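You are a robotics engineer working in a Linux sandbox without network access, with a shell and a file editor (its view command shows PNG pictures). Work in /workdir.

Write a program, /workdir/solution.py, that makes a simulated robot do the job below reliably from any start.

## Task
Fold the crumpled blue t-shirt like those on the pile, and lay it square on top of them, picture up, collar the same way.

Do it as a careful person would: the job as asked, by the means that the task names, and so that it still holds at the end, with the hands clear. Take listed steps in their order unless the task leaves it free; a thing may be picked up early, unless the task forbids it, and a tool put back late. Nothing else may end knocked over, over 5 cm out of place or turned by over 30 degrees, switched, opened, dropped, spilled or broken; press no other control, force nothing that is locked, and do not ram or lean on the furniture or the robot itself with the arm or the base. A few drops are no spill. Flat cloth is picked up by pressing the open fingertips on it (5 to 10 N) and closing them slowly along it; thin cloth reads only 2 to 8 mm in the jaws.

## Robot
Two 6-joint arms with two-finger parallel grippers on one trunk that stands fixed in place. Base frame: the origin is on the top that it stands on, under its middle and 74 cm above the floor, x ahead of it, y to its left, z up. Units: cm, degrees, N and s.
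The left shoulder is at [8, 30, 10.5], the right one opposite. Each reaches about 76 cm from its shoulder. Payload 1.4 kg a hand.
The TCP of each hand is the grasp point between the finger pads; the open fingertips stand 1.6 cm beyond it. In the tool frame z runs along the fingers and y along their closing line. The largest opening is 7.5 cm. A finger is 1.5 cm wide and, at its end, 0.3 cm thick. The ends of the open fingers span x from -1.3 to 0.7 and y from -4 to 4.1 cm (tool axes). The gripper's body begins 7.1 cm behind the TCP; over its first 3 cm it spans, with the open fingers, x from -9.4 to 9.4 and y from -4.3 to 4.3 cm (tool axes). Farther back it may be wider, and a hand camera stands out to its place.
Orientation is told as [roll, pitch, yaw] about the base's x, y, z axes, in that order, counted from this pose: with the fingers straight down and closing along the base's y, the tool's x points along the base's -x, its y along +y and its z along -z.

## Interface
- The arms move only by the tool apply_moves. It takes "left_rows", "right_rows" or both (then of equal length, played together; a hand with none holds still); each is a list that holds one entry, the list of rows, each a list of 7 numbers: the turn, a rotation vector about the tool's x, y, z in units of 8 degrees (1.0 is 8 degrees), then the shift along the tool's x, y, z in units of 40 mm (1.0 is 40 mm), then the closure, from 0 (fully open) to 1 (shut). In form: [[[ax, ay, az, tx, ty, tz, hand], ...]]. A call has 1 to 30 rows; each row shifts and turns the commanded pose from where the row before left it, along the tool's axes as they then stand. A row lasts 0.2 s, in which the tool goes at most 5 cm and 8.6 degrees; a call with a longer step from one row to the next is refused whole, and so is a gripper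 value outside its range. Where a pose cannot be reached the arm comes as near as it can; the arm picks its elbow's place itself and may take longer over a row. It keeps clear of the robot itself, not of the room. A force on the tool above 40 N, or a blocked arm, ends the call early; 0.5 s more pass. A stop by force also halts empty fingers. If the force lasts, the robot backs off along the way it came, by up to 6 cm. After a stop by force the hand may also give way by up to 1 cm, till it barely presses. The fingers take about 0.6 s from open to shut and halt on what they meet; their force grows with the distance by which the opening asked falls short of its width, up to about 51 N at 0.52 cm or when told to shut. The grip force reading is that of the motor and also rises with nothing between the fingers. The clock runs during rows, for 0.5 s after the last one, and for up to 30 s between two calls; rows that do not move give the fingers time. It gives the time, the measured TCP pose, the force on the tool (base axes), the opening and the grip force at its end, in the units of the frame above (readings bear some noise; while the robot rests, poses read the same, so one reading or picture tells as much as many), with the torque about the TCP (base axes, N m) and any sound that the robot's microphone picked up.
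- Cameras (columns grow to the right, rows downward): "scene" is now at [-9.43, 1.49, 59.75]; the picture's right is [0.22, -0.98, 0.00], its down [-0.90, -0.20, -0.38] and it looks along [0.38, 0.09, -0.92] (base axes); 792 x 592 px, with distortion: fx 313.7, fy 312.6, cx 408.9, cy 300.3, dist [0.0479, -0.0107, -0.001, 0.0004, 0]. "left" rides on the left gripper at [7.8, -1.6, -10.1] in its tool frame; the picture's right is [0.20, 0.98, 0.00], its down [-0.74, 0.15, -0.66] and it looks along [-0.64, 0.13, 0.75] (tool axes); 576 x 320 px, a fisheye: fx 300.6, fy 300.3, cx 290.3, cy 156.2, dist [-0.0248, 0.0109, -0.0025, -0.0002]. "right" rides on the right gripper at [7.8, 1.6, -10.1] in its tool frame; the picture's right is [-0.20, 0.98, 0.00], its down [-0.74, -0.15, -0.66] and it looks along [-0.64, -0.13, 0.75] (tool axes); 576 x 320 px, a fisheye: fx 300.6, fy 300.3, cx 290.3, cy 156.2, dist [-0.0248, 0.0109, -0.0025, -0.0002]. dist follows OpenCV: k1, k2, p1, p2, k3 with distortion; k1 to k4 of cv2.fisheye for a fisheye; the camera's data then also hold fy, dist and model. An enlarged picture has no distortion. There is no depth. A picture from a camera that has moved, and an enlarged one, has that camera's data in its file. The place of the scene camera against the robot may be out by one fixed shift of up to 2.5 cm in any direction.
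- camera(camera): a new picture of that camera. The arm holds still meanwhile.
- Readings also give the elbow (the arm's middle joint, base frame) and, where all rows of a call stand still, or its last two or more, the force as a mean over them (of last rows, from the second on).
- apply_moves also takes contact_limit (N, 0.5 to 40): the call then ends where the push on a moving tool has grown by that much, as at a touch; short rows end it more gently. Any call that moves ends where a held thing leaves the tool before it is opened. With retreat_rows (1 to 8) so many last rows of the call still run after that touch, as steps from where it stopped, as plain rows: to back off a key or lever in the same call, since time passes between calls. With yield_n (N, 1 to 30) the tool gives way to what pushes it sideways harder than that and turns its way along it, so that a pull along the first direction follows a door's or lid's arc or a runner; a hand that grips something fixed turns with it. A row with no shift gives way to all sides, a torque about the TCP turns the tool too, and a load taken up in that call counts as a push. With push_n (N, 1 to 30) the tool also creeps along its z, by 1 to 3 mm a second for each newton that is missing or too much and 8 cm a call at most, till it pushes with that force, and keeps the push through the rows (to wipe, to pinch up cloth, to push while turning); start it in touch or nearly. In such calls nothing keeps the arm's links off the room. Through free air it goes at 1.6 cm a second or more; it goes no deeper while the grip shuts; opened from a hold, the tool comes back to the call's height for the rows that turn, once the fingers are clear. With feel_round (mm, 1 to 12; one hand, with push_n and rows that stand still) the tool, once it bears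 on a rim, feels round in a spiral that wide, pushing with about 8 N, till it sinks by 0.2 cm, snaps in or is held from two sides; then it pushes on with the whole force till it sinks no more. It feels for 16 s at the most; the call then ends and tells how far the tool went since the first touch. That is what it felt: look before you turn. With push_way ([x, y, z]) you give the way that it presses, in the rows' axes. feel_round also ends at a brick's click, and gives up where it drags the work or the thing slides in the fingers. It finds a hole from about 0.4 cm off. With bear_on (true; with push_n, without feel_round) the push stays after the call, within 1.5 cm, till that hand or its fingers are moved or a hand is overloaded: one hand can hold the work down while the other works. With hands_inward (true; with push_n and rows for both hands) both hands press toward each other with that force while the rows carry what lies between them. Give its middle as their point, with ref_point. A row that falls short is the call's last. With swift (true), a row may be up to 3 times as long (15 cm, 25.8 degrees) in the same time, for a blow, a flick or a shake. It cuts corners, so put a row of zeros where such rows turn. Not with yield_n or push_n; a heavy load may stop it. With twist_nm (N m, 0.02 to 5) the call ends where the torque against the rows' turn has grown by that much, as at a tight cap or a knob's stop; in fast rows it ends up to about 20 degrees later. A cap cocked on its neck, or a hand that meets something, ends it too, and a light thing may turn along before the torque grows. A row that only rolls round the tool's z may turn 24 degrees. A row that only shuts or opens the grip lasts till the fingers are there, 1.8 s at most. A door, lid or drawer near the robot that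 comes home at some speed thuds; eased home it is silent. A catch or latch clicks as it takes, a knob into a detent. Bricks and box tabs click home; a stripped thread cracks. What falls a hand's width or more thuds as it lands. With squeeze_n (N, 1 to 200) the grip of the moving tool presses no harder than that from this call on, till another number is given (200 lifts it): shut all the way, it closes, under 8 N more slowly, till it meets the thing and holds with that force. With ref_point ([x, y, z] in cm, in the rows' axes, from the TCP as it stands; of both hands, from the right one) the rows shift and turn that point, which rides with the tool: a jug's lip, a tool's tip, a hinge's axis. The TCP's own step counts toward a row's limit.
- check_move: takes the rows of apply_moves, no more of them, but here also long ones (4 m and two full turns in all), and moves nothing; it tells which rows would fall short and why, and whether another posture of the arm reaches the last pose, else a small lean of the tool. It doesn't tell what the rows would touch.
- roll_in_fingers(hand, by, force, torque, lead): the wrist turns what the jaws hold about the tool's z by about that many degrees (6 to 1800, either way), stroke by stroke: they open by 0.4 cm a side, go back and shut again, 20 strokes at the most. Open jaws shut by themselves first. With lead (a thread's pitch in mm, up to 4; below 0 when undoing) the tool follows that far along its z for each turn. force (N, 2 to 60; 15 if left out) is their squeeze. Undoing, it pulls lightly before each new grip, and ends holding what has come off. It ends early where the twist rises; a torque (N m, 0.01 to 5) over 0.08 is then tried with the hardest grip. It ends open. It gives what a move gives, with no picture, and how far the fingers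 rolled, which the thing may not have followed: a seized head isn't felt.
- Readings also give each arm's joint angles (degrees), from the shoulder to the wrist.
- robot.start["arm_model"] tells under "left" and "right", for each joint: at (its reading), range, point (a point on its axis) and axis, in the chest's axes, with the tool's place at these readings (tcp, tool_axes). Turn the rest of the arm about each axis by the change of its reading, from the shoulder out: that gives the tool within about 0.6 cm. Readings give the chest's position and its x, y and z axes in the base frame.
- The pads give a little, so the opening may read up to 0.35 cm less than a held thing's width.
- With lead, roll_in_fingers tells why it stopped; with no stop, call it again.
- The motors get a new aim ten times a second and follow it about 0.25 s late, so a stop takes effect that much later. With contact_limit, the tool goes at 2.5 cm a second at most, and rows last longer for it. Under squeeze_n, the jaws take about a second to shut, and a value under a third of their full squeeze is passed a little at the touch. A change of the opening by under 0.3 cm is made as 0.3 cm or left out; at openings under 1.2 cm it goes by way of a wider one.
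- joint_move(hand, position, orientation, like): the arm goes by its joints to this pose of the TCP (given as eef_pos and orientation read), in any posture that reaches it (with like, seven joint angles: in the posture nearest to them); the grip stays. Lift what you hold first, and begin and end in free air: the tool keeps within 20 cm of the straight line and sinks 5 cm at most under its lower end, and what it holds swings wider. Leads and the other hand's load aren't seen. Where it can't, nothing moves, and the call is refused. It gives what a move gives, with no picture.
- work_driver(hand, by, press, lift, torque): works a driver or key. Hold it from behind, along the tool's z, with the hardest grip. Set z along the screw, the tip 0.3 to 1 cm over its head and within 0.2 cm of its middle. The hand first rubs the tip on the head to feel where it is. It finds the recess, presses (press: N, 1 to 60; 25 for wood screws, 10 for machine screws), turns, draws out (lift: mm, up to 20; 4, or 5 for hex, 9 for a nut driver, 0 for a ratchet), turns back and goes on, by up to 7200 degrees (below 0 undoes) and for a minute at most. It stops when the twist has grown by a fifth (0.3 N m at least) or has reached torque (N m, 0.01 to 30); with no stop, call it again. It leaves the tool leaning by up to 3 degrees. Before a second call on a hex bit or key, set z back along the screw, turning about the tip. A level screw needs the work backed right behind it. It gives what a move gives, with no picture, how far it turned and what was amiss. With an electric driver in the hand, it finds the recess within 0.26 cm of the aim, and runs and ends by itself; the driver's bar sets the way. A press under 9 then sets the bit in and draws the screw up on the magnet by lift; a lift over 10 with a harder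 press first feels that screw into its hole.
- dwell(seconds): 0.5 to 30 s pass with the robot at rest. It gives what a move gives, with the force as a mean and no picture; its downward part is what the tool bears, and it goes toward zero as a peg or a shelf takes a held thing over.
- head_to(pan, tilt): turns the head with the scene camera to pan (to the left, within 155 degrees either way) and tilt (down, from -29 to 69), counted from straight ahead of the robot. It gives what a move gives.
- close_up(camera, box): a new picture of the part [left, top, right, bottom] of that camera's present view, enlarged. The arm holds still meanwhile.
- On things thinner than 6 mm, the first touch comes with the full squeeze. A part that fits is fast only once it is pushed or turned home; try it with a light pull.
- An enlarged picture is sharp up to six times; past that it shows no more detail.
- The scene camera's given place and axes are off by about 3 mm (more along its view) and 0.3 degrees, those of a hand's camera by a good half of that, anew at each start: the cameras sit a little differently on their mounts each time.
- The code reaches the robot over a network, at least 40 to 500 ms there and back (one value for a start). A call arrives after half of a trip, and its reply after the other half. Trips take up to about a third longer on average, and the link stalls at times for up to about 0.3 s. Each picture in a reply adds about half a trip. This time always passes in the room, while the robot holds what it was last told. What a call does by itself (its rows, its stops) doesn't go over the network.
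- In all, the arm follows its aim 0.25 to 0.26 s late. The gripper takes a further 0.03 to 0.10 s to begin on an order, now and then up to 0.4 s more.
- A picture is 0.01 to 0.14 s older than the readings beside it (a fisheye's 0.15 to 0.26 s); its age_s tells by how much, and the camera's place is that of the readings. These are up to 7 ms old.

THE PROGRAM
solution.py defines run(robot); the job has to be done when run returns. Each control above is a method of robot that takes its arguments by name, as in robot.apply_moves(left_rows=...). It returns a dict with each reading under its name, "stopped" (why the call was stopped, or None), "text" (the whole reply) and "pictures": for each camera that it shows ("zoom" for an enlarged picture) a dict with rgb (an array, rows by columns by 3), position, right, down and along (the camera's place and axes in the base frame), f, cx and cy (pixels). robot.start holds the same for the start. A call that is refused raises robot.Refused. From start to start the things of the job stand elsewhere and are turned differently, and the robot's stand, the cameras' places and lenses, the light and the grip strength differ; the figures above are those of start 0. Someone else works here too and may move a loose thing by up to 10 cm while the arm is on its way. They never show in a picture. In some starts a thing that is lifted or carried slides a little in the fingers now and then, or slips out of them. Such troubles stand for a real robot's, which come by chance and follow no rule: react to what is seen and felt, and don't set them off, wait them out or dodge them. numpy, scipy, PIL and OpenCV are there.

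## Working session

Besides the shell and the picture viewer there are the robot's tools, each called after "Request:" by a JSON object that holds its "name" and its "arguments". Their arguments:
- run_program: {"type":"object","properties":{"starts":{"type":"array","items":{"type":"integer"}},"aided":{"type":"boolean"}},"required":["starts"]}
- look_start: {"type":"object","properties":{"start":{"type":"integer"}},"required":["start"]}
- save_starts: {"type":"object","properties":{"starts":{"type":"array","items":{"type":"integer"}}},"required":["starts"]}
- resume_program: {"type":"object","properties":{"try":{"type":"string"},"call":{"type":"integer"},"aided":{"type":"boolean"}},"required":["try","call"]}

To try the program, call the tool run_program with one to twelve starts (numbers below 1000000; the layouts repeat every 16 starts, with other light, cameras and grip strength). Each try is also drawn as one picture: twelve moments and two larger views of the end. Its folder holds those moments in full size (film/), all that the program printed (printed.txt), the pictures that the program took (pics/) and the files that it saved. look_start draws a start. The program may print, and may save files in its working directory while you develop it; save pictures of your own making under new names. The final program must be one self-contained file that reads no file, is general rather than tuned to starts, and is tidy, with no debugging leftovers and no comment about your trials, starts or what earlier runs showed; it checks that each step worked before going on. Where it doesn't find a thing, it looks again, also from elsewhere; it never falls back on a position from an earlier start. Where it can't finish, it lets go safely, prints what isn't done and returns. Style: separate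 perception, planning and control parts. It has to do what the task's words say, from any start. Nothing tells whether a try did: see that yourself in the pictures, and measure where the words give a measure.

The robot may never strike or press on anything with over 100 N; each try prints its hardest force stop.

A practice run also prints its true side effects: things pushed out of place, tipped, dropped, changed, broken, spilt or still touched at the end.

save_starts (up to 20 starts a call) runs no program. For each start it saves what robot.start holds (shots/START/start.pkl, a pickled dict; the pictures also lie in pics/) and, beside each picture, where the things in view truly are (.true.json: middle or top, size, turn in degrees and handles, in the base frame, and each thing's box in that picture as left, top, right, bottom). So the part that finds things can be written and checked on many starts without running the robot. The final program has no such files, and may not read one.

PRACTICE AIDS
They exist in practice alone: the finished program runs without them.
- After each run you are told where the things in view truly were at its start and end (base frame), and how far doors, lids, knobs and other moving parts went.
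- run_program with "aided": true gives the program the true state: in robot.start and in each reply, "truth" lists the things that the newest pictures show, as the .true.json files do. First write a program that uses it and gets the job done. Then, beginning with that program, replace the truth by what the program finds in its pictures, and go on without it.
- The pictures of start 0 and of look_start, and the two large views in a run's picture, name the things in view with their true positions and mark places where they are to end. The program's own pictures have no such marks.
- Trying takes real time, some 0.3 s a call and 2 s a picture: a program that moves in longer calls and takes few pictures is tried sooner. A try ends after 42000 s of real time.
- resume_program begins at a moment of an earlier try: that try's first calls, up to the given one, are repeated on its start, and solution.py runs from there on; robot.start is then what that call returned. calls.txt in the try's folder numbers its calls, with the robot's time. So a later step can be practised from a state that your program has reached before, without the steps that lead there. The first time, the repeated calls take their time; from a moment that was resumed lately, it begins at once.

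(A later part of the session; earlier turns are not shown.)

```bash
cd /workdir && cat src/b_view.py src/d_motion.py
```

```text
# ======================================================================
# Perception: pictures, table and pile
# ======================================================================

PRINT_SIZE = np.array([12.4, 8.3])
PRINT_HUES = ((355, 12), (47, 12), (135, 30), (322, 18), (21, 12))
FOLDED_HEIGHT = 2.1
FRESH_HEIGHT = 3.0
ROUNDED_EDGE = 1.0


def project(picture, points):
    offset = points - picture["position"]
    depth = np.maximum(offset @ picture["along"], 1e-3)
    return np.stack([picture["cx"] + picture["f"] * (offset @ picture["right"]) / depth,
                     picture["cy"] + picture["f"] * (offset @ picture["down"]) / depth], -1)


def raised(xy, z):
    return np.concatenate([xy, np.full(np.shape(xy)[:-1] + (1,), z)], -1)


def sample(image, index):
    return ndimage.map_coordinates(image, np.moveaxis(index, -1, 0), order=1, mode="nearest")


def disc(radius):
    return cv2.getStructuringElement(cv2.MORPH_ELLIPSE, (2 * max(1, round(radius)) + 1,) * 2)


def morph(mask, operation, radius):
    return cv2.morphologyEx(mask.astype(np.uint8), operation, disc(radius)) > 0


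def blobs(mask, least):
    """The connected parts of a mask that have so many pixels, the largest first."""
    labels, _ = ndimage.label(mask)
    sizes = np.bincount(labels.ravel())
    return [labels == k for k in np.argsort(-sizes) if k and sizes[k] >= least]


def camera_shift(picture):
    """The error of the camera's given place, from the inner ends of the arms' foot plates."""
    grey = cv2.GaussianBlur(np.log(picture["rgb"].mean(2).astype(np.float32) + 20), (0, 0), 1.2)
    along, across = np.linspace(20.8, 24.5, 6), np.linspace(3.5, 8.5, 12)
    edge = [(2.5, y, 0.0, -1, 0) for y in along] + [(9.5, y, 0.4, 1, 0) for y in along] + [(x, 20.0, 0.0, 0, -1) for x in across]
    edge = np.vstack([edge, np.array(edge) * [1, -1, 1, 1, -1]])
    points, normals = edge[:, :3], raised(edge[:, 3:], 0.0)

    def contrast(shift, reach):
        outer, inner = (sample(grey, project(picture, points + k * reach * normals - shift[..., None, :])[..., ::-1]) for k in (1, -1))
        return np.minimum(outer - inner, 1.0).mean(-1)

    best = np.zeros(3)
    for span, reach in ((3.6, 0.35), (0.6, 0.1)):
        steps = np.linspace(-span, span, 25)
        shifts = best + np.stack(np.meshgrid(steps, steps, steps), -1).reshape(-1, 3)
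        best = shifts[contrast(shifts, reach).argmax()]
    return best if contrast(best, 0.3) > 0.4 else None


def rectify(picture, low, high, scale, z):
    """The picture as if taken from straight above the level z: the places of its pixels and their colours."""
    xy = np.asarray(low, float) + np.moveaxis(np.indices((np.subtract(high, low) * scale).astype(int)), 0, -1) / scale
    pixels = project(picture, raised(xy, z)).astype(np.float32)
    smooth = cv2.GaussianBlur(picture["rgb"].astype(np.float32), (0, 0), 0.7)
    return xy, cv2.remap(smooth, pixels[..., 0], pixels[..., 1], cv2.INTER_LINEAR)


class Table:
    """The colour of the table's top and its free edge."""

    LOW, HIGH = np.array([15.0, -40.0]), np.array([75.0, 38.0])

    def __init__(self, picture):
        xy, rgb = rectify(picture, self.LOW, self.HIGH, 4, 0.0)
        near = norm(xy - [15, 0]) < 22
        light = rgb.sum(-1) >= 0.72 * np.percentile(rgb[near].sum(-1), 95)
        self.white = np.median(rgb[near & light], 0)
        lightness = cv2.GaussianBlur((rgb / self.white).min(-1), (0, 0), 1.0)
        slope = np.stack(np.gradient(np.log(lightness + 0.1)), -1)
        rim = (norm(slope) > 0.03) & (ndimage.maximum_filter(lightness, 7) > 0.55) & (ndimage.minimum_filter(rgb.sum(-1), 9) > 0)
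        points, outward, weight = xy[rim], heading(-slope[rim]), np.minimum(norm(slope[rim]), 0.15)

        def longest(facing):
            chosen = np.abs(wrap(outward - facing)) < 12
            votes, offsets = np.histogram(points[chosen] @ unit(facing), np.arange(5, 90, 0.1), weights=weight[chosen])
            votes = ndimage.gaussian_filter1d(votes.astype(float), 3)
            return votes.max(), facing, offsets[votes.argmax()] + 0.05

        _, facing, offset = max(longest(facing) for facing in np.arange(-180, 180, 0.5))
        self.edge = np.r_[unit(facing), -offset]

    def margin(self, xy):
        """How far inside of the free edge these places are."""
        return -(xy @ self.edge[:2] + self.edge[2])


class TopView:
    """Colours, against the table's own, as seen from straight above. The first index runs along x, the second along y."""

    def __init__(self, picture, table, low, high, scale, z):
        self.low, self.scale, self.z, self.eye = np.array(low, float), scale, z, picture["position"]
        self.xy, rgb = rectify(picture, low, high, scale, z)
        self.colour = (rgb / table.white).astype(np.float32)
        self.hue, self.saturation, self.value = np.moveaxis(cv2.cvtColor(self.colour, cv2.COLOR_RGB2HSV), -1, 0)
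        red, green, blue = np.moveaxis(cv2.GaussianBlur(self.colour, (0, 0), 0.08 * scale), -1, 0)
        self.blue = morph((blue > 1.58 * red + 0.005) & (green > 1.22 * red) & (blue > 1.12 * green), cv2.MORPH_OPEN, 0.2 * scale)
        dyed = (self.saturation > 0.3) & (self.value > 0.25) & ~self.blue & (table.margin(self.xy) > 0.5)
        self.dyed = morph(dyed & (ndimage.distance_transform_edt(~self.blue) < 6 * scale), cv2.MORPH_OPEN, 0.3 * scale)
        bar = morph(self.dyed, cv2.MORPH_DILATE, 2 * scale) & morph(self.blue | self.dyed, cv2.MORPH_CLOSE, 1.2 * scale)
        self.cloth = ndimage.binary_fill_holes(self.blue | self.dyed | bar)

    def at(self, image, xy):
        return sample(image.astype(np.float32), (xy - self.low) * self.scale)

    def on_level(self, xy, z):
        """Where the things that show at xy stand, if they are at the height z."""
        return self.eye[:2] + (xy - self.eye[:2]) * (self.eye[2] - z) / (self.eye[2] - self.z)

    def patches(self, mask, area):
        return blobs(mask, area * self.scale ** 2)


class Print:
    """What shows of the picture on a shirt: five stripes, red at the left as the collar points up."""

    def __init__(self, view, cloth):
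        stripes = [cloth & ~view.blue & (view.saturation > 0.25) & (view.value > 0.25) & (np.abs(wrap(view.hue - hue)) < reach)
                   for hue, reach in PRINT_HUES]
        stripes = [morph(stripe, cv2.MORPH_OPEN, 0.2 * view.scale) for stripe in stripes]
        self.stripes = {k: view.xy[s].mean(0) for k, s in enumerate(stripes) if s.sum() > 1.5 * view.scale ** 2}
        self.up = self.centre = None
        self.whole = False
        if len(self.stripes) < 2:
            return
        self.up = float(heading(np.polyfit(list(self.stripes), np.array(list(self.stripes.values())), 1)[0])) + 90
        patch = blobs(morph(cloth & ~view.blue, cv2.MORPH_OPEN, 0.4 * view.scale), 0)
        if not patch:
            return
        points = view.xy[max(patch, key=lambda part: (part & np.any(stripes, 0)).sum())]
        self.centre, self.area = points.mean(0), len(points) / view.scale ** 2
        self.whole = len(self.stripes) >= 4 and self.area > 0.7 * PRINT_SIZE.prod()
        if self.whole:
            self.up += min(np.arange(-10, 10, 0.25), key=lambda a: self.extent(points, self.up + a).prod())
        self.size = self.extent(points, self.up)

    @staticmethod
    def extent(points, up):
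        return np.ptp(np.percentile(points @ turn2(up - 90), [2, 98], axis=0), axis=0) / 0.96


class Pile:
    """The stack of folded shirts: the middle of its top, its size and height, and the heading of its collar."""

    def __init__(self, view, cloth, picture):
        self.up, self.axes = picture.up, turn2(picture.up - 90)
        rise = view.z + (view.eye[2] - view.z) * (1 - PRINT_SIZE[0] / picture.size[0])
        self.height = FOLDED_HEIGHT * max(1, round(rise / FOLDED_HEIGHT))
        foot, top = (view.on_level(view.xy[cloth], z) @ self.axes for z in (0.5, self.height - 0.7))
        low = np.maximum(*(np.percentile(points, 0.3, axis=0) for points in (foot, top)))
        high = np.minimum(*(np.percentile(points, 99.7, axis=0) for points in (foot, top)))
        self.print_centre = view.on_level(picture.centre, self.height)
        middle = (low + high) / 2
        middle[0] = (middle[0] + self.print_centre @ self.axes[:, 0]) / 2
        self.centre, self.size = self.axes @ middle, high - low + 2 * ROUNDED_EDGE
        self.shadow = spatial.ConvexHull(view.on_level(view.xy[cloth], 0.0)).equations

    def distance(self, xy):
        """How far outside of the pile's foot these places are."""
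        beyond = np.abs((xy - self.centre) @ self.axes) - self.size / 2
        return norm(np.maximum(beyond, 0)) + np.minimum(beyond.max(-1), 0)

    def hides(self, xy, reach):
        """Whether the pile shows at these places of the table's top, or within reach of them."""
        return (xy @ self.shadow[:, :2].T + self.shadow[:, 2]).max(-1) < reach


def find_pile(view, known=None):
    """The small patch of cloth that shows its whole print; if the pile is known, one that lies near its last place."""
    for cloth in view.patches(view.cloth, 250):
        picture = Print(view, cloth)
        if picture.whole:
            pile = Pile(view, cloth, picture)
            if pile.size.max() < 27 and pile.size[0] < 0.92 * pile.size[1] and (known is None or norm(pile.centre - known.centre) < 14):
                return pile
    return None


class Room:
    """What the arms have to keep clear of. A wall is reckoned with behind the table."""

    TABLE_DEPTH = 75.0

    def __init__(self):
        self.table = self.pile = None

    def floor(self, xy):
        if self.pile is None:
            return np.zeros(np.shape(xy)[:-1])
        return self.pile.height * np.clip(1 - self.pile.distance(xy) / 1.5, 0, 1)

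    def wall_distance(self, xy):
        return self.TABLE_DEPTH - (self.table.margin(xy) if self.table else 0 * xy[..., 0])
# ======================================================================
# Planning: arm motion
# ======================================================================

CLEARANCES = 1.4, 2.4, 3.6
SLACK = 14.0, 20.0, 20.0
TIP = 1.6


def tool_axes(attitude):
    """Tool axes for (yaw, lean, tilt): the fingers lean toward the heading yaw, and tilt to its left."""
    (c, cl, ct), (s, sl, st) = (f(np.radians(np.moveaxis(attitude, -1, 0))) for f in (np.cos, np.sin))
    ahead, y, up = np.stack([c, s, 0 * c], -1), np.stack([-s * ct, c * ct, st], -1), np.stack([s * st, -c * st, ct], -1)
    cl, sl = cl[..., None], sl[..., None]
    return np.stack([-ahead * cl - up * sl, y, ahead * sl - up * cl], -1)


def shortfall(values, least):
    return np.maximum(0, least - values) ** 2


class ArmModel:
    """Closed-form kinematics of one arm, and balls that cover its links."""

    HAND = np.array([[0.3, 4.3, 1.6, 0.6], [0.3, -4.3, 1.6, 0.6], [-0.6, 6.5, -6.5, 1.1], [-0.6, -6.5, -6.5, 1.1],
                     [-8.7, 5.2, -6.2, 1.4], [-8.7, -5.2, -6.2, 1.4], [-4.2, 7.8, -11.7, 1.0], [-4.2, -7.8, -11.7, 1.0],
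                     [-4.4, 0.0, -9.0, 3.8], [-5.0, 0.0, -18.5, 5.6], [8.5, 2.2, -11.5, 1.7], [3.8, 0.7, -13.0, 1.2]])
    RADII = np.r_[HAND[:, 3], 4.3, 3.5, 4.0, 5.0, 6.0]
    ELBOW = 15
    MAST = (([-0.4, 0.0, 0.0], [-1.6, 0.0, 3.2], 6.0), ([1.6, 0.0, 7.0], [-19.0, 0.0, 56.5], 1.8))

    def __init__(self, start, side):
        model = start["arm_model"][side]
        chest = np.array(start["chest position"])
        point = np.array(model["point"]) + chest
        tcp, axes = np.array(model["tcp"]) + chest, np.array(model["tool_axes"]).T
        self.base = point[0, :2]
        self.shoulder = np.array([norm(point[1, :2] - self.base), point[1, 2]])
        self.upper, self.fore = norm(point[3] - point[1]), norm(point[4] - point[3])
        wrist = point[6] + axes[:, 2] * ((point[5] - point[6]) @ axes[:, 2])
        self.wrist, self.neck = axes.T @ (wrist - tcp), norm(wrist - point[4])
        fore = point[4] - point[3]
        at = model["at"]
        self.crank = np.degrees(np.arctan2(fore[2], norm(fore[:2]))) + at[1] + at[3]
        self.limits = np.array(model["range"])[[1, 3, 4, 5, 6]]
        self.hand = np.vstack([self.HAND[:, :3] * [1, -np.sign(self.base[1]), 1], self.wrist])

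    def solve(self, pose):
        """Returns the margins to the joints' limits (degrees) and the balls' centres."""
        p, axes = pose[..., :3], tool_axes(pose[..., 3:6])
        hand = p[..., None, :] + np.einsum("...ij,kj->...ki", axes, self.hand - [0, 0, TIP])
        flat = hand[..., -1, :2] - self.base
        r = norm(flat) + 1e-9
        out = np.concatenate([flat / r[..., None], 0 * r[..., None]], -1)
        up = np.array([0.0, 0.0, 1.0])
        across = np.cross(up, out)
        z = axes[..., 2]
        pitch = np.arctan2((z * out).sum(-1), -z[..., 2])
        sway = np.degrees(np.arcsin(np.clip((z * across).sum(-1), -1, 1)))
        axis5 = out * np.cos(pitch)[..., None] + up * np.sin(pitch)[..., None]
        roll = np.degrees(np.arctan2((axes[..., 1] * axis5).sum(-1), -(axes[..., 0] * axis5).sum(-1)))
        dr = r - self.neck * np.sin(pitch) - self.shoulder[0]
        dz = hand[..., -1, 2] + self.neck * np.cos(pitch) - self.shoulder[1]
        d = np.hypot(dr, dz)
        rise = np.arctan2(dz, dr) + np.arccos(
            np.clip((d * d + self.upper ** 2 - self.fore ** 2) / (2 * d * self.upper), -1, 1))
        er, ez = self.upper * np.cos(rise), self.upper * np.sin(rise)
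        q2 = 90 - np.degrees(rise)
        q3 = self.crank - q2 - np.degrees(np.arctan2(dz - ez, dr - er))
        q = np.stack([q2, q3, 180 - np.degrees(pitch) - q2 - q3, 90 + sway, roll], -1)
        reach = np.stack([8 * (self.upper + self.fore - d), 2 * (r - 4), 62 - np.abs(sway)], -1)
        margins = np.concatenate([q - self.limits[:, 0], self.limits[:, 1] - q, reach], -1)

        def place(a, b):
            return np.r_[self.base, 0] + out * (a + self.shoulder[0])[..., None] + up * (b + self.shoulder[1])[..., None]

        joint4, elbow = place(dr, dz), place(er, ez)
        links = [joint4, (2 * joint4 + elbow) / 3, (joint4 + 2 * elbow) / 3, elbow, place(er / 2, ez / 2)]
        return margins, np.concatenate([hand[..., :-1, :], np.stack(links, -2)], -2)

    def trouble(self, margins, balls, room, clearance):
        """Zero for a pose that is well within reach and clear of the mast, the room and the arm itself."""
        hand, radii = balls[..., :len(self.HAND), :], self.HAND[:, 3]
        foot, up = np.r_[self.base, 0.0], np.array([0.0, 0.0, 1.0])
        gaps = [segment_distance(balls, np.array(a), np.array(b)) - r - self.RADII for a, b, r in self.MAST]
        gaps += [segment_distance(hand, f, f + 8 * up) - 4.2 - radii for f in (foot, foot * [1, -1, 1])]
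        gaps += [segment_distance(hand, foot + self.shoulder[1] * up, balls[..., self.ELBOW, None, :]) - 6.0 - radii,
                 hand[..., 2:, 2] - room.floor(hand[..., 2:, :2]) - radii[2:] + 0.7,
                 room.wall_distance(balls[..., :2]) - self.RADII]
        return shortfall(margins / 3, 1.5).sum(-1) + shortfall(np.concatenate(gaps, -1), clearance).sum(-1)


class MotionPlanner:
    """Turns way points into rows. A pose is the fingertips' x, y, z, and yaw, lean, tilt and grip; the attitude gives way."""

    SPACING = np.array([3.0, 3.0, 3.0, 12.0, 12.0, 12.0, 1.0])

    def __init__(self, start, room):
        self.models, self.room = {side: ArmModel(start, side) for side in SIDES}, room

    def azimuth(self, side, xy):
        return float(heading(np.asarray(xy[:2]) - self.models[side].base))

    def trouble(self, poses, clearance=CLEARANCES[0]):
        """The trouble of poses of one hand or of both, given by side."""
        solved = {side: self.models[side].solve(pose) for side, pose in poses.items()}
        total = sum(self.models[side].trouble(*solved[side], self.room, clearance) for side in poses)
        if len(poses) == 2:
            left, right = (solved[side][1] for side in SIDES)
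            square = (left ** 2).sum(-1)[..., :, None] + (right ** 2).sum(-1)[..., None, :] - 2 * left @ right.swapaxes(-1, -2)
            gaps = np.sqrt(np.maximum(square, 0)) - ArmModel.RADII[:, None] - ArmModel.RADII
            total = total + shortfall(gaps, clearance + 1.2).sum((-1, -2))
        return total

    def knots(self, poses, ways):
        """Both hands' wished poses at close steps, as an array of step, side and pose."""
        count = len(next(iter(ways.values())))
        table = [[poses[side] for side in SIDES]]
        for k in range(count):
            table.append([[old if side not in ways or ways[side][k][i] is None else ways[side][k][i] for i, old in enumerate(pose)]
                          for side, pose in zip(SIDES, table[-1])])
        table = np.array(table, float)
        counts = np.ceil(norm(np.diff(table, axis=0) / self.SPACING).max(1) + 1e-6).astype(int)
        return np.concatenate([table[:1]] + [np.linspace(a, b, n + 1)[1:] for a, b, n in zip(table, table[1:], counts)])

    def relax(self, wished, moving, clearance, slack=SLACK):
        """Bends the attitudes of the moving hands as little as will avoid trouble. Returns the poses and their cost."""
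        low = wished[1:, moving, 2] - self.room.floor(wished[1:, moving, :2]) < 2.9
        weight = np.ones(low.shape + (3,)) / np.square(slack)
        weight[..., 2] *= 1 + 60 * low
        weight[-1] *= 6
        probes = np.vstack([np.zeros(3 * len(moving)), 0.05 * np.eye(3 * len(moving))]).reshape(-1, 1, len(moving), 3)

        def cost(flat):
            bend = flat.reshape(weight.shape)
            poses = np.repeat(wished[None, 1:], len(probes), 0)
            poses[:, :, moving, 3:6] += bend + probes
            trouble = 60 * self.trouble({side: poses[:, :, k] for k, side in enumerate(SIDES)}, clearance)
            jerk = np.diff(bend, axis=0, prepend=0)
            slope = (trouble[1:] - trouble[0]).T.reshape(bend.shape) / 0.05 + 2 * weight * bend - 0.04 * np.diff(jerk, axis=0, append=0)
            return trouble[0].sum() + (weight * bend ** 2).sum() + 0.02 * (jerk ** 2).sum(), slope.ravel()

        outward = np.radians(heading(wished[1:, moving, :2] - [self.models[SIDES[k]].base for k in moving]) - wished[1:, moving, 3])
        guesses = [0 * weight, np.stack([0 * outward, 45 * np.cos(outward), 45 * np.sin(outward)], -1) - wished[1:, moving, 3:6] * [0, 1, 1]]
        best = None
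        for guess in guesses:
            if best is None or best.fun > 8 * len(wished):
                result = optimize.minimize(cost, guess.ravel(), jac=True, method="L-BFGS-B", options={"maxiter": 120, "ftol": 1e-5})
                best = result if best is None or result.fun < best.fun else best
        poses = wished.copy()
        poses[1:, moving, 3:6] += best.x.reshape(weight.shape)
        return poses, best.fun

    def settle(self, poses, goals, clearance):
        """The poses nearest to these goals that are free of trouble."""
        wished = self.knots(poses, {side: [point] for side, point in goals.items()})[-1]
        settled = self.relax(np.array([wished] * 4), [k for k, side in enumerate(SIDES) if side in goals], clearance, (7, 20, 20))[0][-1]
        return {side: settled[k] for k, side in enumerate(SIDES) if side in goals}

    def plan(self, poses, ways, speed, clearance, slack=SLACK):
        """One pose per row for each hand that has way points (in which None keeps a value)."""
        moving = [k for k, side in enumerate(SIDES) if side in ways]
        path, _ = self.relax(self.knots(poses, ways), moving, clearance, slack)
        axes = tool_axes(path[..., 3:6])
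        turns = np.degrees(np.arccos(np.clip(((axes[1:] * axes[:-1]).sum((-1, -2)) - 1) / 2, -1, 1)))
        steps = np.abs(np.diff(path, axis=0))
        clock = np.r_[0, np.cumsum(np.max([norm(steps[..., :3]) / (0.2 * speed), turns / 7.8, steps[..., 6] / 0.3], (0, 2)) + 1e-6)]
        count = int(np.ceil(clock[-1]))
        pace = np.r_[0.3, 0.7, np.ones(count - 2), 0.7, 0.3] if count > 2 else np.ones(count)
        times = np.cumsum(pace) / pace.sum() * clock[-1]
        return {SIDES[k]: np.stack([np.interp(times, clock, column) for column in path[:, k].T], 1) for k in moving}
```

```bash
cd /workdir && python3 dev/sk.py '046*' | cut -c1-200 | head -150
```

```text
046_start64 pile error [ 0.3 -0.4] -0.1
  stack>m L[ 6.7  4.2]  2.0 e-0.5 F-0.8 R[-6.1  3.9]  2.3 e 0.1 F-0.4 | fold [-10.4   6.5] y[-10.3 -12.3] open [-8.1  8.0] N[-0.8  9.1] H[-4.8  4.0] top 5.8
  unclamp L[ 11.9   4.0]  3.3 e-0.3 F-0.9 R[-10.5   4.1]  3.4 e-0.0 F 0.2 | fold [-10.4   6.4] y[-10.5 -12.4] open [-8.6  9.5] N[-0.8  9.1] H[-4.6  4.3] top 4.5
  stroke> L[ 4.4  1.3]  1.3 e 0.1 F 4.0 R[-3.6  1.8]  1.6 e 0.1 F 1.5 | fold [-10.4   6.4] y[-10.4 -12.4] open [-8.3  9.2] N[-0.7  9.2] H[-4.3  4.2] top 4.3
  stroke> L[ 5.0  1.4]  1.2 e-1.6 F 5.3 R[-4.6  1.6]  1.4 e 1.3 F 1.4 | fold [-10.5   6.4] y[-10.6 -12.4] open [-8.5  9.3] N[-0.6  8.9] H[-4.3  4.3] top 4.4
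  stroke> L[ 4.5 -3.6]  1.3 e 0.2 F 4.4 R[-3.6 -3.3]  1.5 e 0.1 F 1.2 | fold [-10.4   6.4] y[-10.6 -12.4] open [-8.8  9.0] N[-1.0  9.1] H[-4.7  4.3] top 3.9
  stroke> L[ 5.4 -3.7]  1.2 e-1.2 F 2.8 R[-4.8 -3.4]  1.4 e 1.2 F 0.8 | fold [-10.7   6.4] y[-10.8 -12.3] open [-8.8  9.1] N[-1.0  8.9] H[-4.7  4.3] top 3.7
  stroke> L[ 4.2 -8.0]  1.3 e-0.0 F 2.9 R[-3.4 -7.9]  1.5 e 0.4 F 2.2 | fold [-10.4   6.4] y[-10.9 -12.3] open [-8.9  8.8] N[-1.2  9.0] H[-4.8  4.3] top 3.7
  stroke> L[ 5.2 -8.2]  1.2 e-1.4 F 3.1 R[-4.9 -7.9]  1.4 e 1.1 F 0.8 | fold [-10.7   6.5] y[-11.1 -12.5] open [-8.8  9.4] N[-1.2  9.0] H[-4.8  4.3] top 3.7
  park>mo L[-2.8 21.9] 16.4 e 0.1 F 0.6 R[-49.0 -23.7] 16.1 e 0.1 F-0.7 | fold [-10.9   6.4] y[-11.2 -12.6] open [-8.9  9.4] N[-1.2  9.0] H[-4.8  4.3] top 3.7
046_start65 pile error [-0.2 -0.3] 1.9
  stack>m L[ 6.2  3.4]  2.2 e-0.6 F-0.9 R[-6.2  3.1]  2.8 e 0.4 F-0.1 | fold [-9.0  8.0] y[-11.4 -10.4] open [-9.5  8.1] N[-2.0  9.2] H[-5.7  4.2] top 5.9
  unclamp L[ 11.5   3.7]  3.5 e-0.1 F-0.1 R[-11.0   3.3]  3.5 e-0.1 F-0.3 | fold [-9.1  7.9] y[-11.4 -10.5] open [-9.8  8.9] N[-2.0  9.4] H[-5.6  4.4] top 4.6
  stroke> L[ 4.2  1.8]  1.2 e 0.2 F 1.5 R[-3.9  2.0]  2.2 e 0.2 F 2.2 | fold [-9.1  8.0] y[-11.3 -10.4] open [-10.0   8.8] N[-1.9  9.4] H[-5.4  4.3] top 4.5
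  stroke> L[ 5.0  1.9]  1.0 e-1.2 F 3.0 R[-4.8  2.1]  1.9 e 1.6 F 1.7 | fold [-9.1  8.0] y[-11.3 -10.4] open [-10.3   8.8] N[-1.7  9.3] H[-5.5  4.4] top 4.2
  stroke> L[ 4.2 -3.2]  1.4 e 0.3 F 0.9 R[-3.8 -3.0]  2.2 e 0.3 F 0.5 | fold [-9.1  7.9] y[-11.3 -10.3] open [-10.2   8.8] N[-2.4  9.5] H[-5.9  4.4] top 4.4
  stroke> L[ 5.5 -3.6]  1.1 e-0.6 F 1.9 R[-4.9 -3.2]  1.9 e 1.5 F 2.0 | fold [-9.0  7.8] y[-11.5 -10.4] open [-10.1   8.8] N[-2.4  9.4] H[-6.1  4.3] top 4.4
  stroke> L[ 4.1 -7.7]  1.3 e 0.1 F 1.2 R[-3.8 -7.6]  2.0 e 0.3 F 1.3 | fold [-9.3  7.4] y[-11.5 -10.2] open [-10.3   8.8] N[-2.7  9.5] H[-6.4  4.3] top 4.2
  stroke> L[ 5.4 -7.9]  1.1 e-0.9 F 0.3 R[-4.8 -7.7]  1.8 e 1.6 F 1.7 | fold [-9.3  7.7] y[-11.6 -10.5] open [-10.4   8.8] N[-2.7  9.5] H[-6.4  4.3] top 4.2
  park>mo L[-7.6 21.8] 16.6 e 0.4 F 1.7 R[-54.0 -23.5] 16.4 e 0.1 F 0.4 | fold [-9.5  7.5] y[-11.5 -10.7] open [-10.3   8.8] N[-2.7  9.5] H[-6.4  4.3] top 4.2
046_start67 pile error [ 0.4 -0.3] -1.0
  stack>m L[ 7.0  3.6]  2.1 e-0.1 F 1.3 R[-6.1  3.3]  2.4 e 0.1 F-0.9 | fold [-10.2   8.3] y[-10.2 -11.0] open [-8.6  8.4] N[-1.5  9.8] H[-4.4  4.6] top 4.8
  unclamp L[ 12.1   3.6]  3.5 e-0.1 F 0.1 R[-10.4   3.6]  3.4 e-0.0 F 0.4 | fold [-10.2   8.3] y[-10.3 -11.5] open [-8.5  8.1] N[-0.9  9.8] H[-3.8  4.8] top 4.0
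  stroke> L[ 4.7  1.6]  1.2 e 0.3 F 2.7 R[-3.6  2.0]  1.7 e 0.1 F 1.1 | fold [-10.2   8.3] y[-10.2 -11.3] open [-8.5  7.9] N[-0.9  9.8] H[-3.7  4.8] top 3.6
  stroke> L[ 5.2  1.7]  1.0 e-1.4 F 1.9 R[-4.8  1.8]  1.3 e 1.2 F 1.2 | fold [-10.1   8.3] y[-10.3 -11.3] open [-8.8  8.0] N[-1.0  9.6] H[-3.9  5.0] top 3.6
  stroke> L[ 4.5 -3.5]  1.5 e 0.1 F 2.9 R[-3.5 -3.3]  1.7 e 0.1 F 1.9 | fold [-10.2   8.2] y[-10.4 -11.1] open [-9.2  7.6] N[-1.5  9.8] H[-4.1  5.1] top 3.7
  stroke> L[ 5.5 -3.6]  1.2 e-1.2 F 3.4 R[-4.7 -3.2]  1.4 e 1.3 F 2.1 | fold [-10.2   8.2] y[-10.4 -11.4] open [-9.0  7.6] N[-1.4  9.6] H[-4.0  5.0] top 3.7
  stroke> L[ 4.5 -8.1]  1.4 e 0.1 F 1.9 R[-3.5 -7.7]  1.6 e 0.2 F 1.1 | fold [-10.2   8.2] y[-10.5 -11.0] open [-9.3  7.4] N[-1.6  9.7] H[-4.0  5.1] top 3.7
  stroke> L[ 5.3 -8.1]  1.1 e-1.3 F 2.0 R[-4.9 -7.8]  1.2 e 1.1 F 1.2 | fold [-10.2   8.0] y[-10.6 -11.5] open [-9.2  7.4] N[-1.5  9.6] H[-4.0  5.0] top 3.7
  park>mo L[-7.5 21.8] 16.4 e 0.4 F 1.6 R[-53.9 -23.7] 16.2 e 0.2 F-1.7 | fold [-10.3   8.0] y[-10.8 -11.7] open [-9.3  7.2] N[-1.6  9.7] H[-4.0  5.0] top 3.8
046_start68 pile error [-0.1 -0.5] 0.9
  stack>m L[ 5.9  3.7]  1.9 e-0.8 F 0.9 R[-6.4  3.3]  2.6 e 0.3 F 0.1 | fold [-9.7  7.5] y[-10.7 -11.7] open [-9.0  6.9] N[-2.6  9.6] H[-6.4  6.0] top 5.1
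  unclamp L[ 11.2   4.0]  3.3 e-0.3 F-0.9 R[-10.6   3.5]  3.7 e 0.1 F-0.6 | fold [-9.7  7.4] y[-10.6 -11.7] open [-7.4  6.8] N[-1.9  9.9] H[-6.1  6.8] top 4.6
  stroke> L[ 4.1  1.3]  1.0 e 0.3 F 2.1 R[-3.9  1.4]  1.8 e 0.3 F 1.5 | fold [-9.6  7.4] y[-10.4 -11.7] open [-7.0  6.7] N[-1.6 10.0] H[-6.1  6.8] top 4.2
  stroke> L[ 5.1  1.2]  0.8 e-1.0 F 2.5 R[-5.0  1.1]  1.4 e 1.5 F 1.0 | fold [-9.6  7.4] y[-10.7 -11.7] open [-9.8  9.5] N[-1.8  9.5] H[-6.1  6.8] top 4.2
  stroke> L[ 4.2 -3.6]  1.1 e 0.3 F 2.7 R[-3.8 -3.7]  1.8 e 0.3 F 0.3 | fold [-9.5  7.4] y[-10.6 -11.7] open [-7.7  6.6] N[-2.2  9.7] H[-6.1  6.7] top 4.2
  stroke> L[ 5.5 -3.8]  0.8 e-0.8 F 1.2 R[-5.1 -3.8]  1.2 e 1.3 F 1.4 | fold [-9.9  7.4] y[-10.9 -11.8] open [-7.7  6.3] N[-2.2  9.7] H[-6.1  6.7] top 4.2
  stroke> L[ 4.2 -8.1]  1.1 e 0.2 F 1.1 R[-3.7 -8.3]  1.8 e 0.4 F 2.0 | fold [-10.2   7.1] y[-11.2 -11.9] open [-8.2  9.3] N[-2.6  9.7] H[-6.4  6.7] top 4.2
  stroke> L[ 5.0 -8.2]  0.8 e-1.3 F 1.2 R[-5.0 -8.3]  1.3 e 1.3 F 0.8 | fold [-10.5   7.2] y[-11.6 -11.9] open [-8.2  9.2] N[-2.6  9.7] H[-6.4  6.7] top 4.3
  park>mo L[-7.6 21.7] 16.3 e 0.3 F 2.1 R[-53.8 -23.9] 16.4 e 0.3 F 1.7 | fold [-10.8   6.8] y[-11.4 -12.2] open [-8.3  9.2] N[-2.7  9.8] H[-6.4  6.5] top 4.3
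046_start73 pile error [ 0.0 -0.5] -0.9
  stack>m L[ 4.1  2.1]  2.7 e-2.1 F 1.0 R[-4.5  0.6]  4.3 e 1.2 F 0.7 | fold [-7.9  6.0] y[-12.7  -9.5] open [-7.9  3.5] N[-3.6  6.1] H[ -6.7 -10.4] top 5.9
  unclamp L[ 11.0   3.5]  3.1 e-0.2 F 0.3 R[-9.2  1.6]  3.8 e-0.0 F 0.1 | fold [-7.9  7.0] y[-12.8  -9.5] open [-7.8  5.6] N[-3.1  7.2] H[ -6.7 -10.3] top 5.3
  stroke> L[ 4.2  3.2]  1.2 e 0.1 F 4.9 R[-3.4  1.7]  3.7 e 0.4 F 1.0 | fold [-8.0  6.8] y[-12.6  -9.7] open [-7.4  5.3] N[-2.9  7.6] H[ -6.3 -10.3] top 5.0
  stroke> L[ 5.5  2.9]  1.3 e-0.8 F-0.3 R[-4.2  1.9]  3.2 e 2.1 F 2.1 | fold [-8.0  7.1] y[-12.7  -9.7] open [-8.9  6.6] N[-1.8  7.5] H[ -6.4 -10.2] top 4.9
  stroke> L[ 4.4 -2.0]  1.5 e 0.5 F 4.2 R[-3.5 -3.3]  3.7 e 0.5 F 2.3 | fold [-7.9  7.1] y[-12.9  -9.5] open [-8.3  6.4] N[-3.2  7.6] H[ -7.2 -10.4] top 4.6
  stroke> L[ 5.8 -2.1]  1.6 e-0.5 F 2.7 R[-4.3 -3.3]  3.2 e 2.1 F 2.9 | fold [-8.3  7.0] y[-13.0  -9.8] open [-9.6  6.2] N[-2.7  7.5] H[ -7.1 -10.1] top 4.8
  stroke> L[ 4.4 -6.3]  1.6 e 0.5 F 0.5 R[-3.7 -7.9]  3.2 e 0.4 F 0.9 | fold [-9.1  6.2] y[-13.6 -10.2] open [-10.5   6.0] N[-3.7  7.6] H[ -7.8 -10.4] top 4.1
  stroke> L[ 6.0 -6.8]  1.5 e-0.2 F 0.6 R[-4.4 -7.8]  3.0 e 2.0 F 3.7 | fold [-9.2  6.1] y[-13.8 -10.5] open [-10.3   6.1] N[-3.5  7.5] H[ -7.8 -10.1] top 4.0
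  park>mo L[-18.0  22.9] 16.9 e-0.1 F 1.7 R[-63.9 -23.4] 16.0 e 0.2 F 1.2 | fold [-9.8  6.0] y[-13.1 -10.5] open [-8.8  5.9] N[-3.6  7.5] H[ -7.9 -10.4] top 3.9
046_start76 pile error [ 0.2 -0.3] 1.6
  stack>m L[ 6.9  3.9]  1.9 e 0.2 F 1.1 R[-6.8  3.7]  2.2 e-0.1 F 0.1 | fold [-7.9  8.7] y[-9.8 -9.1] open [-9.8  7.4] N[-2.3 10.6] H[-4.9  4.4] top 5.8
  unclamp L[ 11.5   4.9]  3.0 e-0.1 F 0.2 R[-11.1   3.9]  3.1 e-0.1 F-0.3 | fold [-7.8  9.3] y[-9.9 -9.5] open [-11.5  10.0] N[-2.4 10.4] H[-4.4  4.5] top 3.8
  stroke> L[ 4.2  1.8]  0.2 e 0.2 F 2.5 R[-4.1  1.6]  1.3 e-0.1 F 1.0 | fold [-7.9  9.3] y[-9.8 -9.5] open [-11.4  10.0] N[-2.4 10.4] H[-4.3  4.6] top 3.8
  stroke> L[ 5.9  1.7]  0.6 e-0.5 F 0.2 R[-5.4  1.3]  0.6 e 0.8 F 0.9 | fold [-8.0  9.3] y[-9.9 -9.5] open [-11.5  10.1] N[-2.4 10.2] H[-4.4  4.7] top 3.7
  stroke> L[ 6.2  1.7]  6.6 e-0.4 F-2.5 R[-6.5  1.2]  4.3 e-0.1 F-1.2 | fold [-7.9  9.2] y[-10.0  -9.6] open [-11.5  10.2] N[-2.4 10.3] H[-4.4  4.7] top 3.7
  stroke> L[ 4.5 -3.2]  0.8 e 0.4 F 1.8 R[-3.9 -3.5]  1.6 e-0.1 F 0.6 | fold [-7.9  9.3] y[-10.0  -9.5] open [-11.5  10.2] N[-2.4 10.3] H[-4.4  4.7] top 3.6
  stroke> L[ 6.1 -3.4]  0.9 e-0.4 F 0.2 R[-5.2 -3.7]  0.7 e 0.8 F 1.0 | fold [-8.0  9.2] y[-10.0  -9.6] open [-11.0  10.1] N[-2.5 10.4] H[-4.4  4.7] top 3.6
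  stroke> L[ 4.2 -7.5]  0.9 e-0.2 F-0.4 R[-3.7 -8.0]  1.2 e-0.1 F 0.1 | fold [-7.7  9.0] y[-10.1 -10.2] open [-11.1  10.1] N[-2.5 10.4] H[-4.4  4.7] top 3.3
  stroke> L[ 6.2 -7.5]  0.2 e-0.5 F 0.1 R[-5.3 -7.9]  0.7 e 0.6 F 1.0 | fold [-8.7  8.6] y[ -9.9 -10.1] open [-11.1   9.9] N[-2.6 10.4] H[-4.5  4.8] top 3.5
  park>mo L[-17.6  21.9] 16.4 e 0.4 F-0.6 R[-63.8 -23.6] 16.4 e 0.3 F 0.3 | fold [-8.7  8.6] y[-10.0 -10.1] open [-11.1  10.0] N[-2.6 10.4] H[-4.5  4.8] top 3.2
046_start78 pile error [-0.1 -0.5] 1.3
  stack>m L[ 5.7  3.7]  1.6 e-0.9 F-0.6 R[-6.0  3.1]  3.0 e 0.8 F 0.1 | fold [-11.0   6.9] y[-10.6 -11.4] open [-8.0  7.8] N[-2.8  9.5] H[-6.1  8.0] top 4.8
  unclamp L[ 11.0   3.8]  3.2 e-0.4 F-0.1 R[-10.4   3.3]  3.8 e-0.0 F 0.3 | fold [-11.0   6.9] y[-11.1 -11.4] open [-11.8   9.1] N[-3.1  9.7] H[-6.2  9.1] top 4.0
  stroke> L[ 4.1  1.4]  1.1 e 0.2 F 2.0 R[-3.6  1.7]  2.6 e 0.5 F 2.6 | fold [-10.9   6.9] y[-11.0 -11.4] open [-11.7   9.7] N[-3.0  9.7] H[-6.0  9.0] top 3.6
  stroke> L[ 4.7  1.5]  0.9 e-1.5 F 3.4 R[-4.4  1.9]  2.5 e 2.1 F 2.5 | fold [-11.0   6.8] y[-11.2 -11.2] open [-11.4   9.8] N[-2.7  9.8] H[-6.1  9.0] top 3.7
  stroke> L[ 4.2 -3.7]  1.3 e 0.3 F 6.0 R[-3.2 -3.4]  2.4 e 0.7 F 2.8 | fold [-11.0   6.9] y[-11.1 -11.0] open [-12.3   9.9] N[-3.8 10.1] H[-6.7  9.2] top 3.5
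  stroke> L[ 5.5 -3.8]  1.2 e-0.9 F 3.9 R[-4.1 -3.3]  2.4 e 2.2 F 2.2 | fold [-11.0   6.9] y[-11.3 -11.0] open [-9.2  9.9] N[-3.6 10.0] H[-6.7  9.2] top 3.4
  stroke> L[ 4.3 -8.1]  1.1 e 0.2 F 5.7 R[-3.2 -7.9]  2.3 e 0.6 F 3.0 | fold [-11.0   6.8] y[-11.6 -11.1] open [-9.5  9.9] N[-3.9 10.1] H[-6.7  9.2] top 3.1
  stroke> L[ 5.2 -8.3]  1.0 e-1.1 F 2.6 R[-4.1 -7.8]  2.2 e 2.1 F 1.7 | fold [-11.7   6.9] y[-11.3 -11.2] open [-9.4  9.9] N[-3.9 10.1] H[-6.7  9.2] top 3.1
  park>mo L[-7.8 21.4] 16.3 e 0.2 F 2.0 R[-53.6 -23.5] 16.0 e 0.5 F 1.2 | fold [-13.1   5.1] y[-10.6 -11.9] open [-9.3 10.1] N[-4.0 10.3] H[-6.9  9.2] top 3.2
046_start79 pile error [ 0.1 -0.3] 1.4
  stack>m L[ 5.7  4.2]  2.2 e-1.1 F 0.6 R[-6.1  3.6]  2.8 e 0.5 F-0.5 | fold [-10.4   6.3] y[ -9.6 -10.9] open [-8.2  6.6] N[-1.5  8.9] H[-4.1  3.8] top 5.9
  unclamp L[ 11.6   4.4]  3.3 e-0.4 F-1.0 R[-10.6   3.7]  3.7 e 0.1 F 0.8 | fold [-10.5   6.4] y[ -9.7 -10.9] open [-8.5  8.1] N[-1.5  9.2] H[-3.5  3.8] top 4.3
  stroke> L[ 4.3  1.7]  1.5 e 0.4 F 4.0 R[-3.8  1.8]  1.7 e 0.1 F 1.2 | fold [-10.5   6.3] y[ -9.6 -10.9] open [-8.2  8.4] N[-1.0  9.3] H[-3.2  4.2] top 3.9
  stroke> L[ 5.0  1.6]  1.2 e-1.5 F 5.9 R[-5.3  1.6]  1.0 e 0.9 F 1.1 | fold [-10.4   6.3] y[ -9.6 -10.9] open [-8.9  8.1] N[-1.2  9.0] H[-3.3  4.2] top 3.8
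  stroke> L[ 4.4 -3.4]  1.5 e 0.2 F 1.9 R[-3.6 -3.5]  1.9 e 0.2 F 1.6 | fold [-10.4   6.3] y[ -9.6 -10.9] open [-8.5  8.2] N[-1.4  9.2] H[-3.2  3.9] top 3.5
  stroke> L[ 5.5 -3.6]  1.1 e-1.0 F 2.8 R[-4.9 -3.5]  1.2 e 1.2 F-0.2 | fold [-10.4   6.3] y[ -9.9 -11.0] open [-9.1  8.2] N[-1.4  9.1] H[-3.2  4.0] top 3.3
  stroke> L[ 4.5 -7.8]  1.4 e 0.1 F 2.9 R[-3.5 -7.9]  1.6 e 0.1 F 1.5 | fold [-10.3   6.3] y[-10.1 -11.1] open [-8.8  8.2] N[-1.7  9.2] H[-3.4  3.8] top 3.3
  stroke> L[ 5.5 -7.9]  1.2 e-1.1 F 1.1 R[-5.2 -7.9]  1.0 e 0.9 F 1.2 | fold [-10.6   6.3] y[ -9.9 -11.3] open [-8.7  8.2] N[-1.7  9.1] H[-3.3  3.8] top 3.3
  park>mo L[-7.5 21.9] 16.4 e 0.4 F 1.3 R[-54.0 -23.9] 16.3 e 0.1 F 0.5 | fold [-10.7   6.2] y[-10.1 -11.3] open [-8.8  8.2] N[-1.7  9.2] H[-3.4  3.7] top 3.3
```

```bash
cd /workdir && for s in 66 73 69 72 74; do echo "#### $s"; grep -E "^==|SETBACK|packet|strip" runs/046_start$s/log.txt | cut -c1-220; done
```

```text
#### 66
== 1 loose {'right': (array([ 16.4, -14.6]), array([109.9,   0. ,   0. ]))} t 5.9
== 2 tail {'left': (array([15.9, 19.8]), array([-84.6, -20. ,   0. ]))} t 34.5
== 3 held {} t 59.7
== 4 apex {'left': (array([28.6, 13.4]), array([52.9,  0. ,  0. ]))} t 66.9
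== 5 heldhem {} t 95.9
== 6 hem {'right': (array([ 24.6, -12.5]), array([16.1,  0. ,  0. ])), 'left': (array([28.6, 13. ]), array([-33.9,   0. ,   0. ]))} t 103.2
== 7 tuck {'right': (array([ 23.6, -19.8]), array([78.,  0.,  0.])), 'left': (array([24.9, 17.2]), array([-109.,    0.,    0.]))} t 138.1
== 8 tuck {'right': (array([ 30.4, -16.3]), array([109.,   0.,   0.])), 'left': (array([28. , 17.7]), array([-86.,   0.,   0.]))} t 169.7
   strip [ -8.9   8.9 -26.5  16.5   1. ]
== 9 strip {'right': (array([16.3,  1.3]), array([ 4.3, 42. ,  0. ])), 'left': (array([29.6,  2.3]), array([  4.3, -10. ,   0. ]))} t 208.5
   packet [-9.4 -6. ] [ 9.4 17.1] 1.2664063173697393 93.25815246111934
== 10 packet {'left': (array([31.2, -0.9]), array([-86.7,  15. , -22. ])), 'right': (array([20.7, -1.5]), array([ 93.3,  10. , -28. ]))} t 243.3
SETBACK the fingers missed some layers of the packet
   packet [-9.2 -6.1] [ 9.  17.5] 1.2418166035524383 87.41549581539307
== 11 packet {'left': (array([32.1, -3.2]), array([-92.6,  15. , -22. ])), 'right': (array([22.4, -2.8]), array([ 87.4,  10. , -28. ]))} t 270.9
SETBACK the fingers missed some layers of the packet
== 11 end {} t 291.7
#### 73
== 1 loose {'right': (array([35.4, -3. ]), array([112.4,   0. ,   0. ]))} t 5.0
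== 2 tail {'left': (array([13.6, 17.2]), array([-101.6,  -20. ,    0. ]))} t 29.3
== 3 held {} t 55.3
== 4 apex {'left': (array([30.2, 14.9]), array([53.1,  0. ,  0. ]))} t 61.5
== 5 heldhem {} t 87.6
== 6 hem {'right': (array([ 25.6, -10.6]), array([18.8,  0. ,  0. ])), 'left': (array([28.4, 15.1]), array([-31.2,   0. ,   0. ]))} t 98.7
== 7 tuck {'right': (array([ 25.5, -17. ]), array([79.7,  0. ,  0. ])), 'left': (array([25.7, 19.7]), array([-107.3,    0. ,    0. ]))} t 130.3
== 8 tuck {'right': (array([ 31.4, -14. ]), array([102.1,   0. ,   0. ])), 'left': (array([33.3, 23. ]), array([-92.9,   0. ,   0. ]))} t 159.8
   strip [ -8.    8.6 -27.1  16.3   1.2]
== 9 strip {'right': (array([20.1,  5.4]), array([-3., 42.,  0.])), 'left': (array([32.3,  4.8]), array([ -3., -10.,   0.]))} t 183.5
   packet [-10.7  -5.7] [ 9.9 16.7] 2.1847143266246647 89.64845446648592
== 10 packet {'left': (array([30.7, -0.2]), array([-90.4,  15. , -22. ])), 'right': (array([20.2, -0.2]), array([ 89.6,  10. , -28. ]))} t 211.0
SETBACK the fingers missed some layers of the packet
   packet [-10.   -5.6] [ 8.9 17.2] 0.9165745214165248 79.97023192367328
== 11 packet {'left': (array([31.6, -2.1]), array([-100.,   15.,  -22.])), 'right': (array([22.1, -0.4]), array([ 80.,  10., -28.]))} t 239.9
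SETBACK the fingers missed some layers of the packet
   packet [-10.   -5.7] [ 8.4 17. ] 1.1291781478461287 72.45211214617146
== 12 packet {'left': (array([32.5, -4. ]), array([-107.5,   15. ,  -22. ])), 'right': (array([24. , -1.3]), array([ 72.5,  10. , -28. ]))} t 269.1
== 12 end {} t 342.6
#### 69
== 1 loose {'right': (array([29. , -6.5]), array([114.6,   0. ,   0. ]))} t 4.1
== 2 tail {'left': (array([16.1, 19.1]), array([-81.9, -20. ,   0. ]))} t 25.9
== 3 held {} t 48.0
== 4 apex {'left': (array([30. , 15.9]), array([56.3,  0. ,  0. ]))} t 52.8
== 5 heldhem {} t 75.1
== 6 hem {'right': (array([ 25.7, -10.9]), array([16.3,  0. ,  0. ])), 'left': (array([29.7, 15.1]), array([-33.7,   0. ,   0. ]))} t 84.7
== 7 tuck {'right': (array([ 25.6, -17. ]), array([78.7,  0. ,  0. ])), 'left': (array([26.4, 19.8]), array([-108.3,    0. ,    0. ]))} t 114.1
== 8 tuck {'right': (array([ 30.3, -15.7]), array([102.9,   0. ,   0. ])), 'left': (array([31.6, 21. ]), array([-92.1,   0. ,   0. ]))} t 140.5
   strip [ -8.7   8.5 -26.7  17.    1.1]
== 9 strip {'right': (array([18.2,  3.6]), array([-2.2, 42. ,  0. ])), 'left': (array([30.9,  3.1]), array([ -2.2, -10. ,   0. ]))} t 161.0
   packet [-9.7 -6.3] [10.2 17.8] 2.6138786402393563 89.8882974367054
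== 10 loose {'right': (array([ 19.2, -14.5]), array([42.,  0.,  0.]))} t 184.4
== 11 tail {'left': (array([29.5,  1.3]), array([-109.1,    0. ,    0. ]))} t 201.8
== 12 tail {'right': (array([ 28.2, -16.7]), array([92.7,  0. ,  0. ]))} t 226.0
== 13 again {} t 246.1
== 14 held {} t 260.7
== 15 apex {'right': (array([27.9, -8.6]), array([133.,   0.,   0.]))} t 265.4
== 16 held {} t 289.0
== 16 end {} t 293.7
#### 72
== 1 loose {'right': (array([33.5, -2.8]), array([110.1,   0. ,   0. ]))} t 4.6
== 2 tail {'left': (array([14.6, 17.9]), array([-88.5, -20. ,   0. ]))} t 27.1
== 3 held {} t 50.8
== 4 apex {'left': (array([29.2, 13.5]), array([48.4,  0. ,  0. ]))} t 56.0
== 5 heldhem {} t 81.2
== 6 hem {'right': (array([ 24.7, -10.7]), array([19.3,  0. ,  0. ])), 'left': (array([27.2, 14.9]), array([-30.7,   0. ,   0. ]))} t 91.9
== 7 tuck {'right': (array([ 26.6, -17.6]), array([76.6,  0. ,  0. ])), 'left': (array([28.8, 19.4]), array([-110.4,    0. ,    0. ]))} t 123.0
== 8 loose {'right': (array([ 18.4, -14. ]), array([38.7,  0. ,  0. ]))} t 150.4
== 9 tail {'left': (array([30.2, 19.5]), array([59.,  0.,  0.]))} t 168.2
== 10 held {} t 188.1
== 11 apex {'right': (array([34.9, -3.1]), array([-32.3,   0. ,   0. ]))} t 198.0
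== 12 heldhem {} t 221.9
== 13 hem {'right': (array([31.2, -7.7]), array([29.2,  0. ,  0. ])), 'left': (array([29.4, 17. ]), array([-20.8,   0. ,   0. ]))} t 227.4
== 14 tuck {'right': (array([ 26.6, -17.9]), array([78.5,  0. ,  0. ])), 'left': (array([27.6, 19.1]), array([-108.5,    0. ,    0. ]))} t 259.0
== 14 end {} t 285.9
#### 74
== 1 loose {'right': (array([29.5, -0. ]), array([107.9,   0. ,   0. ]))} t 3.8
== 2 tail {'left': (array([29.7, 20.5]), array([-111.5,    0. ,    0. ]))} t 23.9
== 3 held {} t 49.4
== 4 apex {'left': (array([25.4, 16.8]), array([55.,  0.,  0.]))} t 58.4
== 5 heldhem {} t 79.8
== 6 hem {'right': (array([ 25.1, -10.8]), array([19.9,  0. ,  0. ])), 'left': (array([27.5, 15.8]), array([-30.1,   0. ,   0. ]))} t 84.5
== 7 loose {'right': (array([ 21.7, -17.8]), array([37.6,  0. ,  0. ]))} t 112.9
== 8 tail {'left': (array([25.4, 21.5]), array([-101.1,    0. ,    0. ]))} t 129.0
== 9 held {} t 148.2
== 10 apex {'left': (array([21.4, 25.8]), array([21.5,  0. ,  0. ]))} t 157.2
== 11 held {} t 175.2
== 12 apex {'right': (array([28.4, -4.8]), array([136.9,   0. ,   0. ]))} t 179.5
== 13 heldhem {} t 203.4
== 14 hem {'right': (array([31.1, -7.6]), array([30.4,  0. ,  0. ])), 'left': (array([28.7, 17.6]), array([-19.6,   0. ,   0. ]))} t 208.1
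== 15 tuck {'right': (array([ 26.2, -18.2]), array([72.1,  0. ,  0. ])), 'left': (array([31.3, 18.4]), array([-114.9,    0. ,    0. ]))} t 237.3
== 16 tuck {'right': (array([ 31.9, -13.1]), array([103.2,   0. ,   0. ])), 'left': (array([33. , 23.4]), array([-91.8,   0. ,   0. ]))} t 262.7
== 16 end {} t 282.8
```

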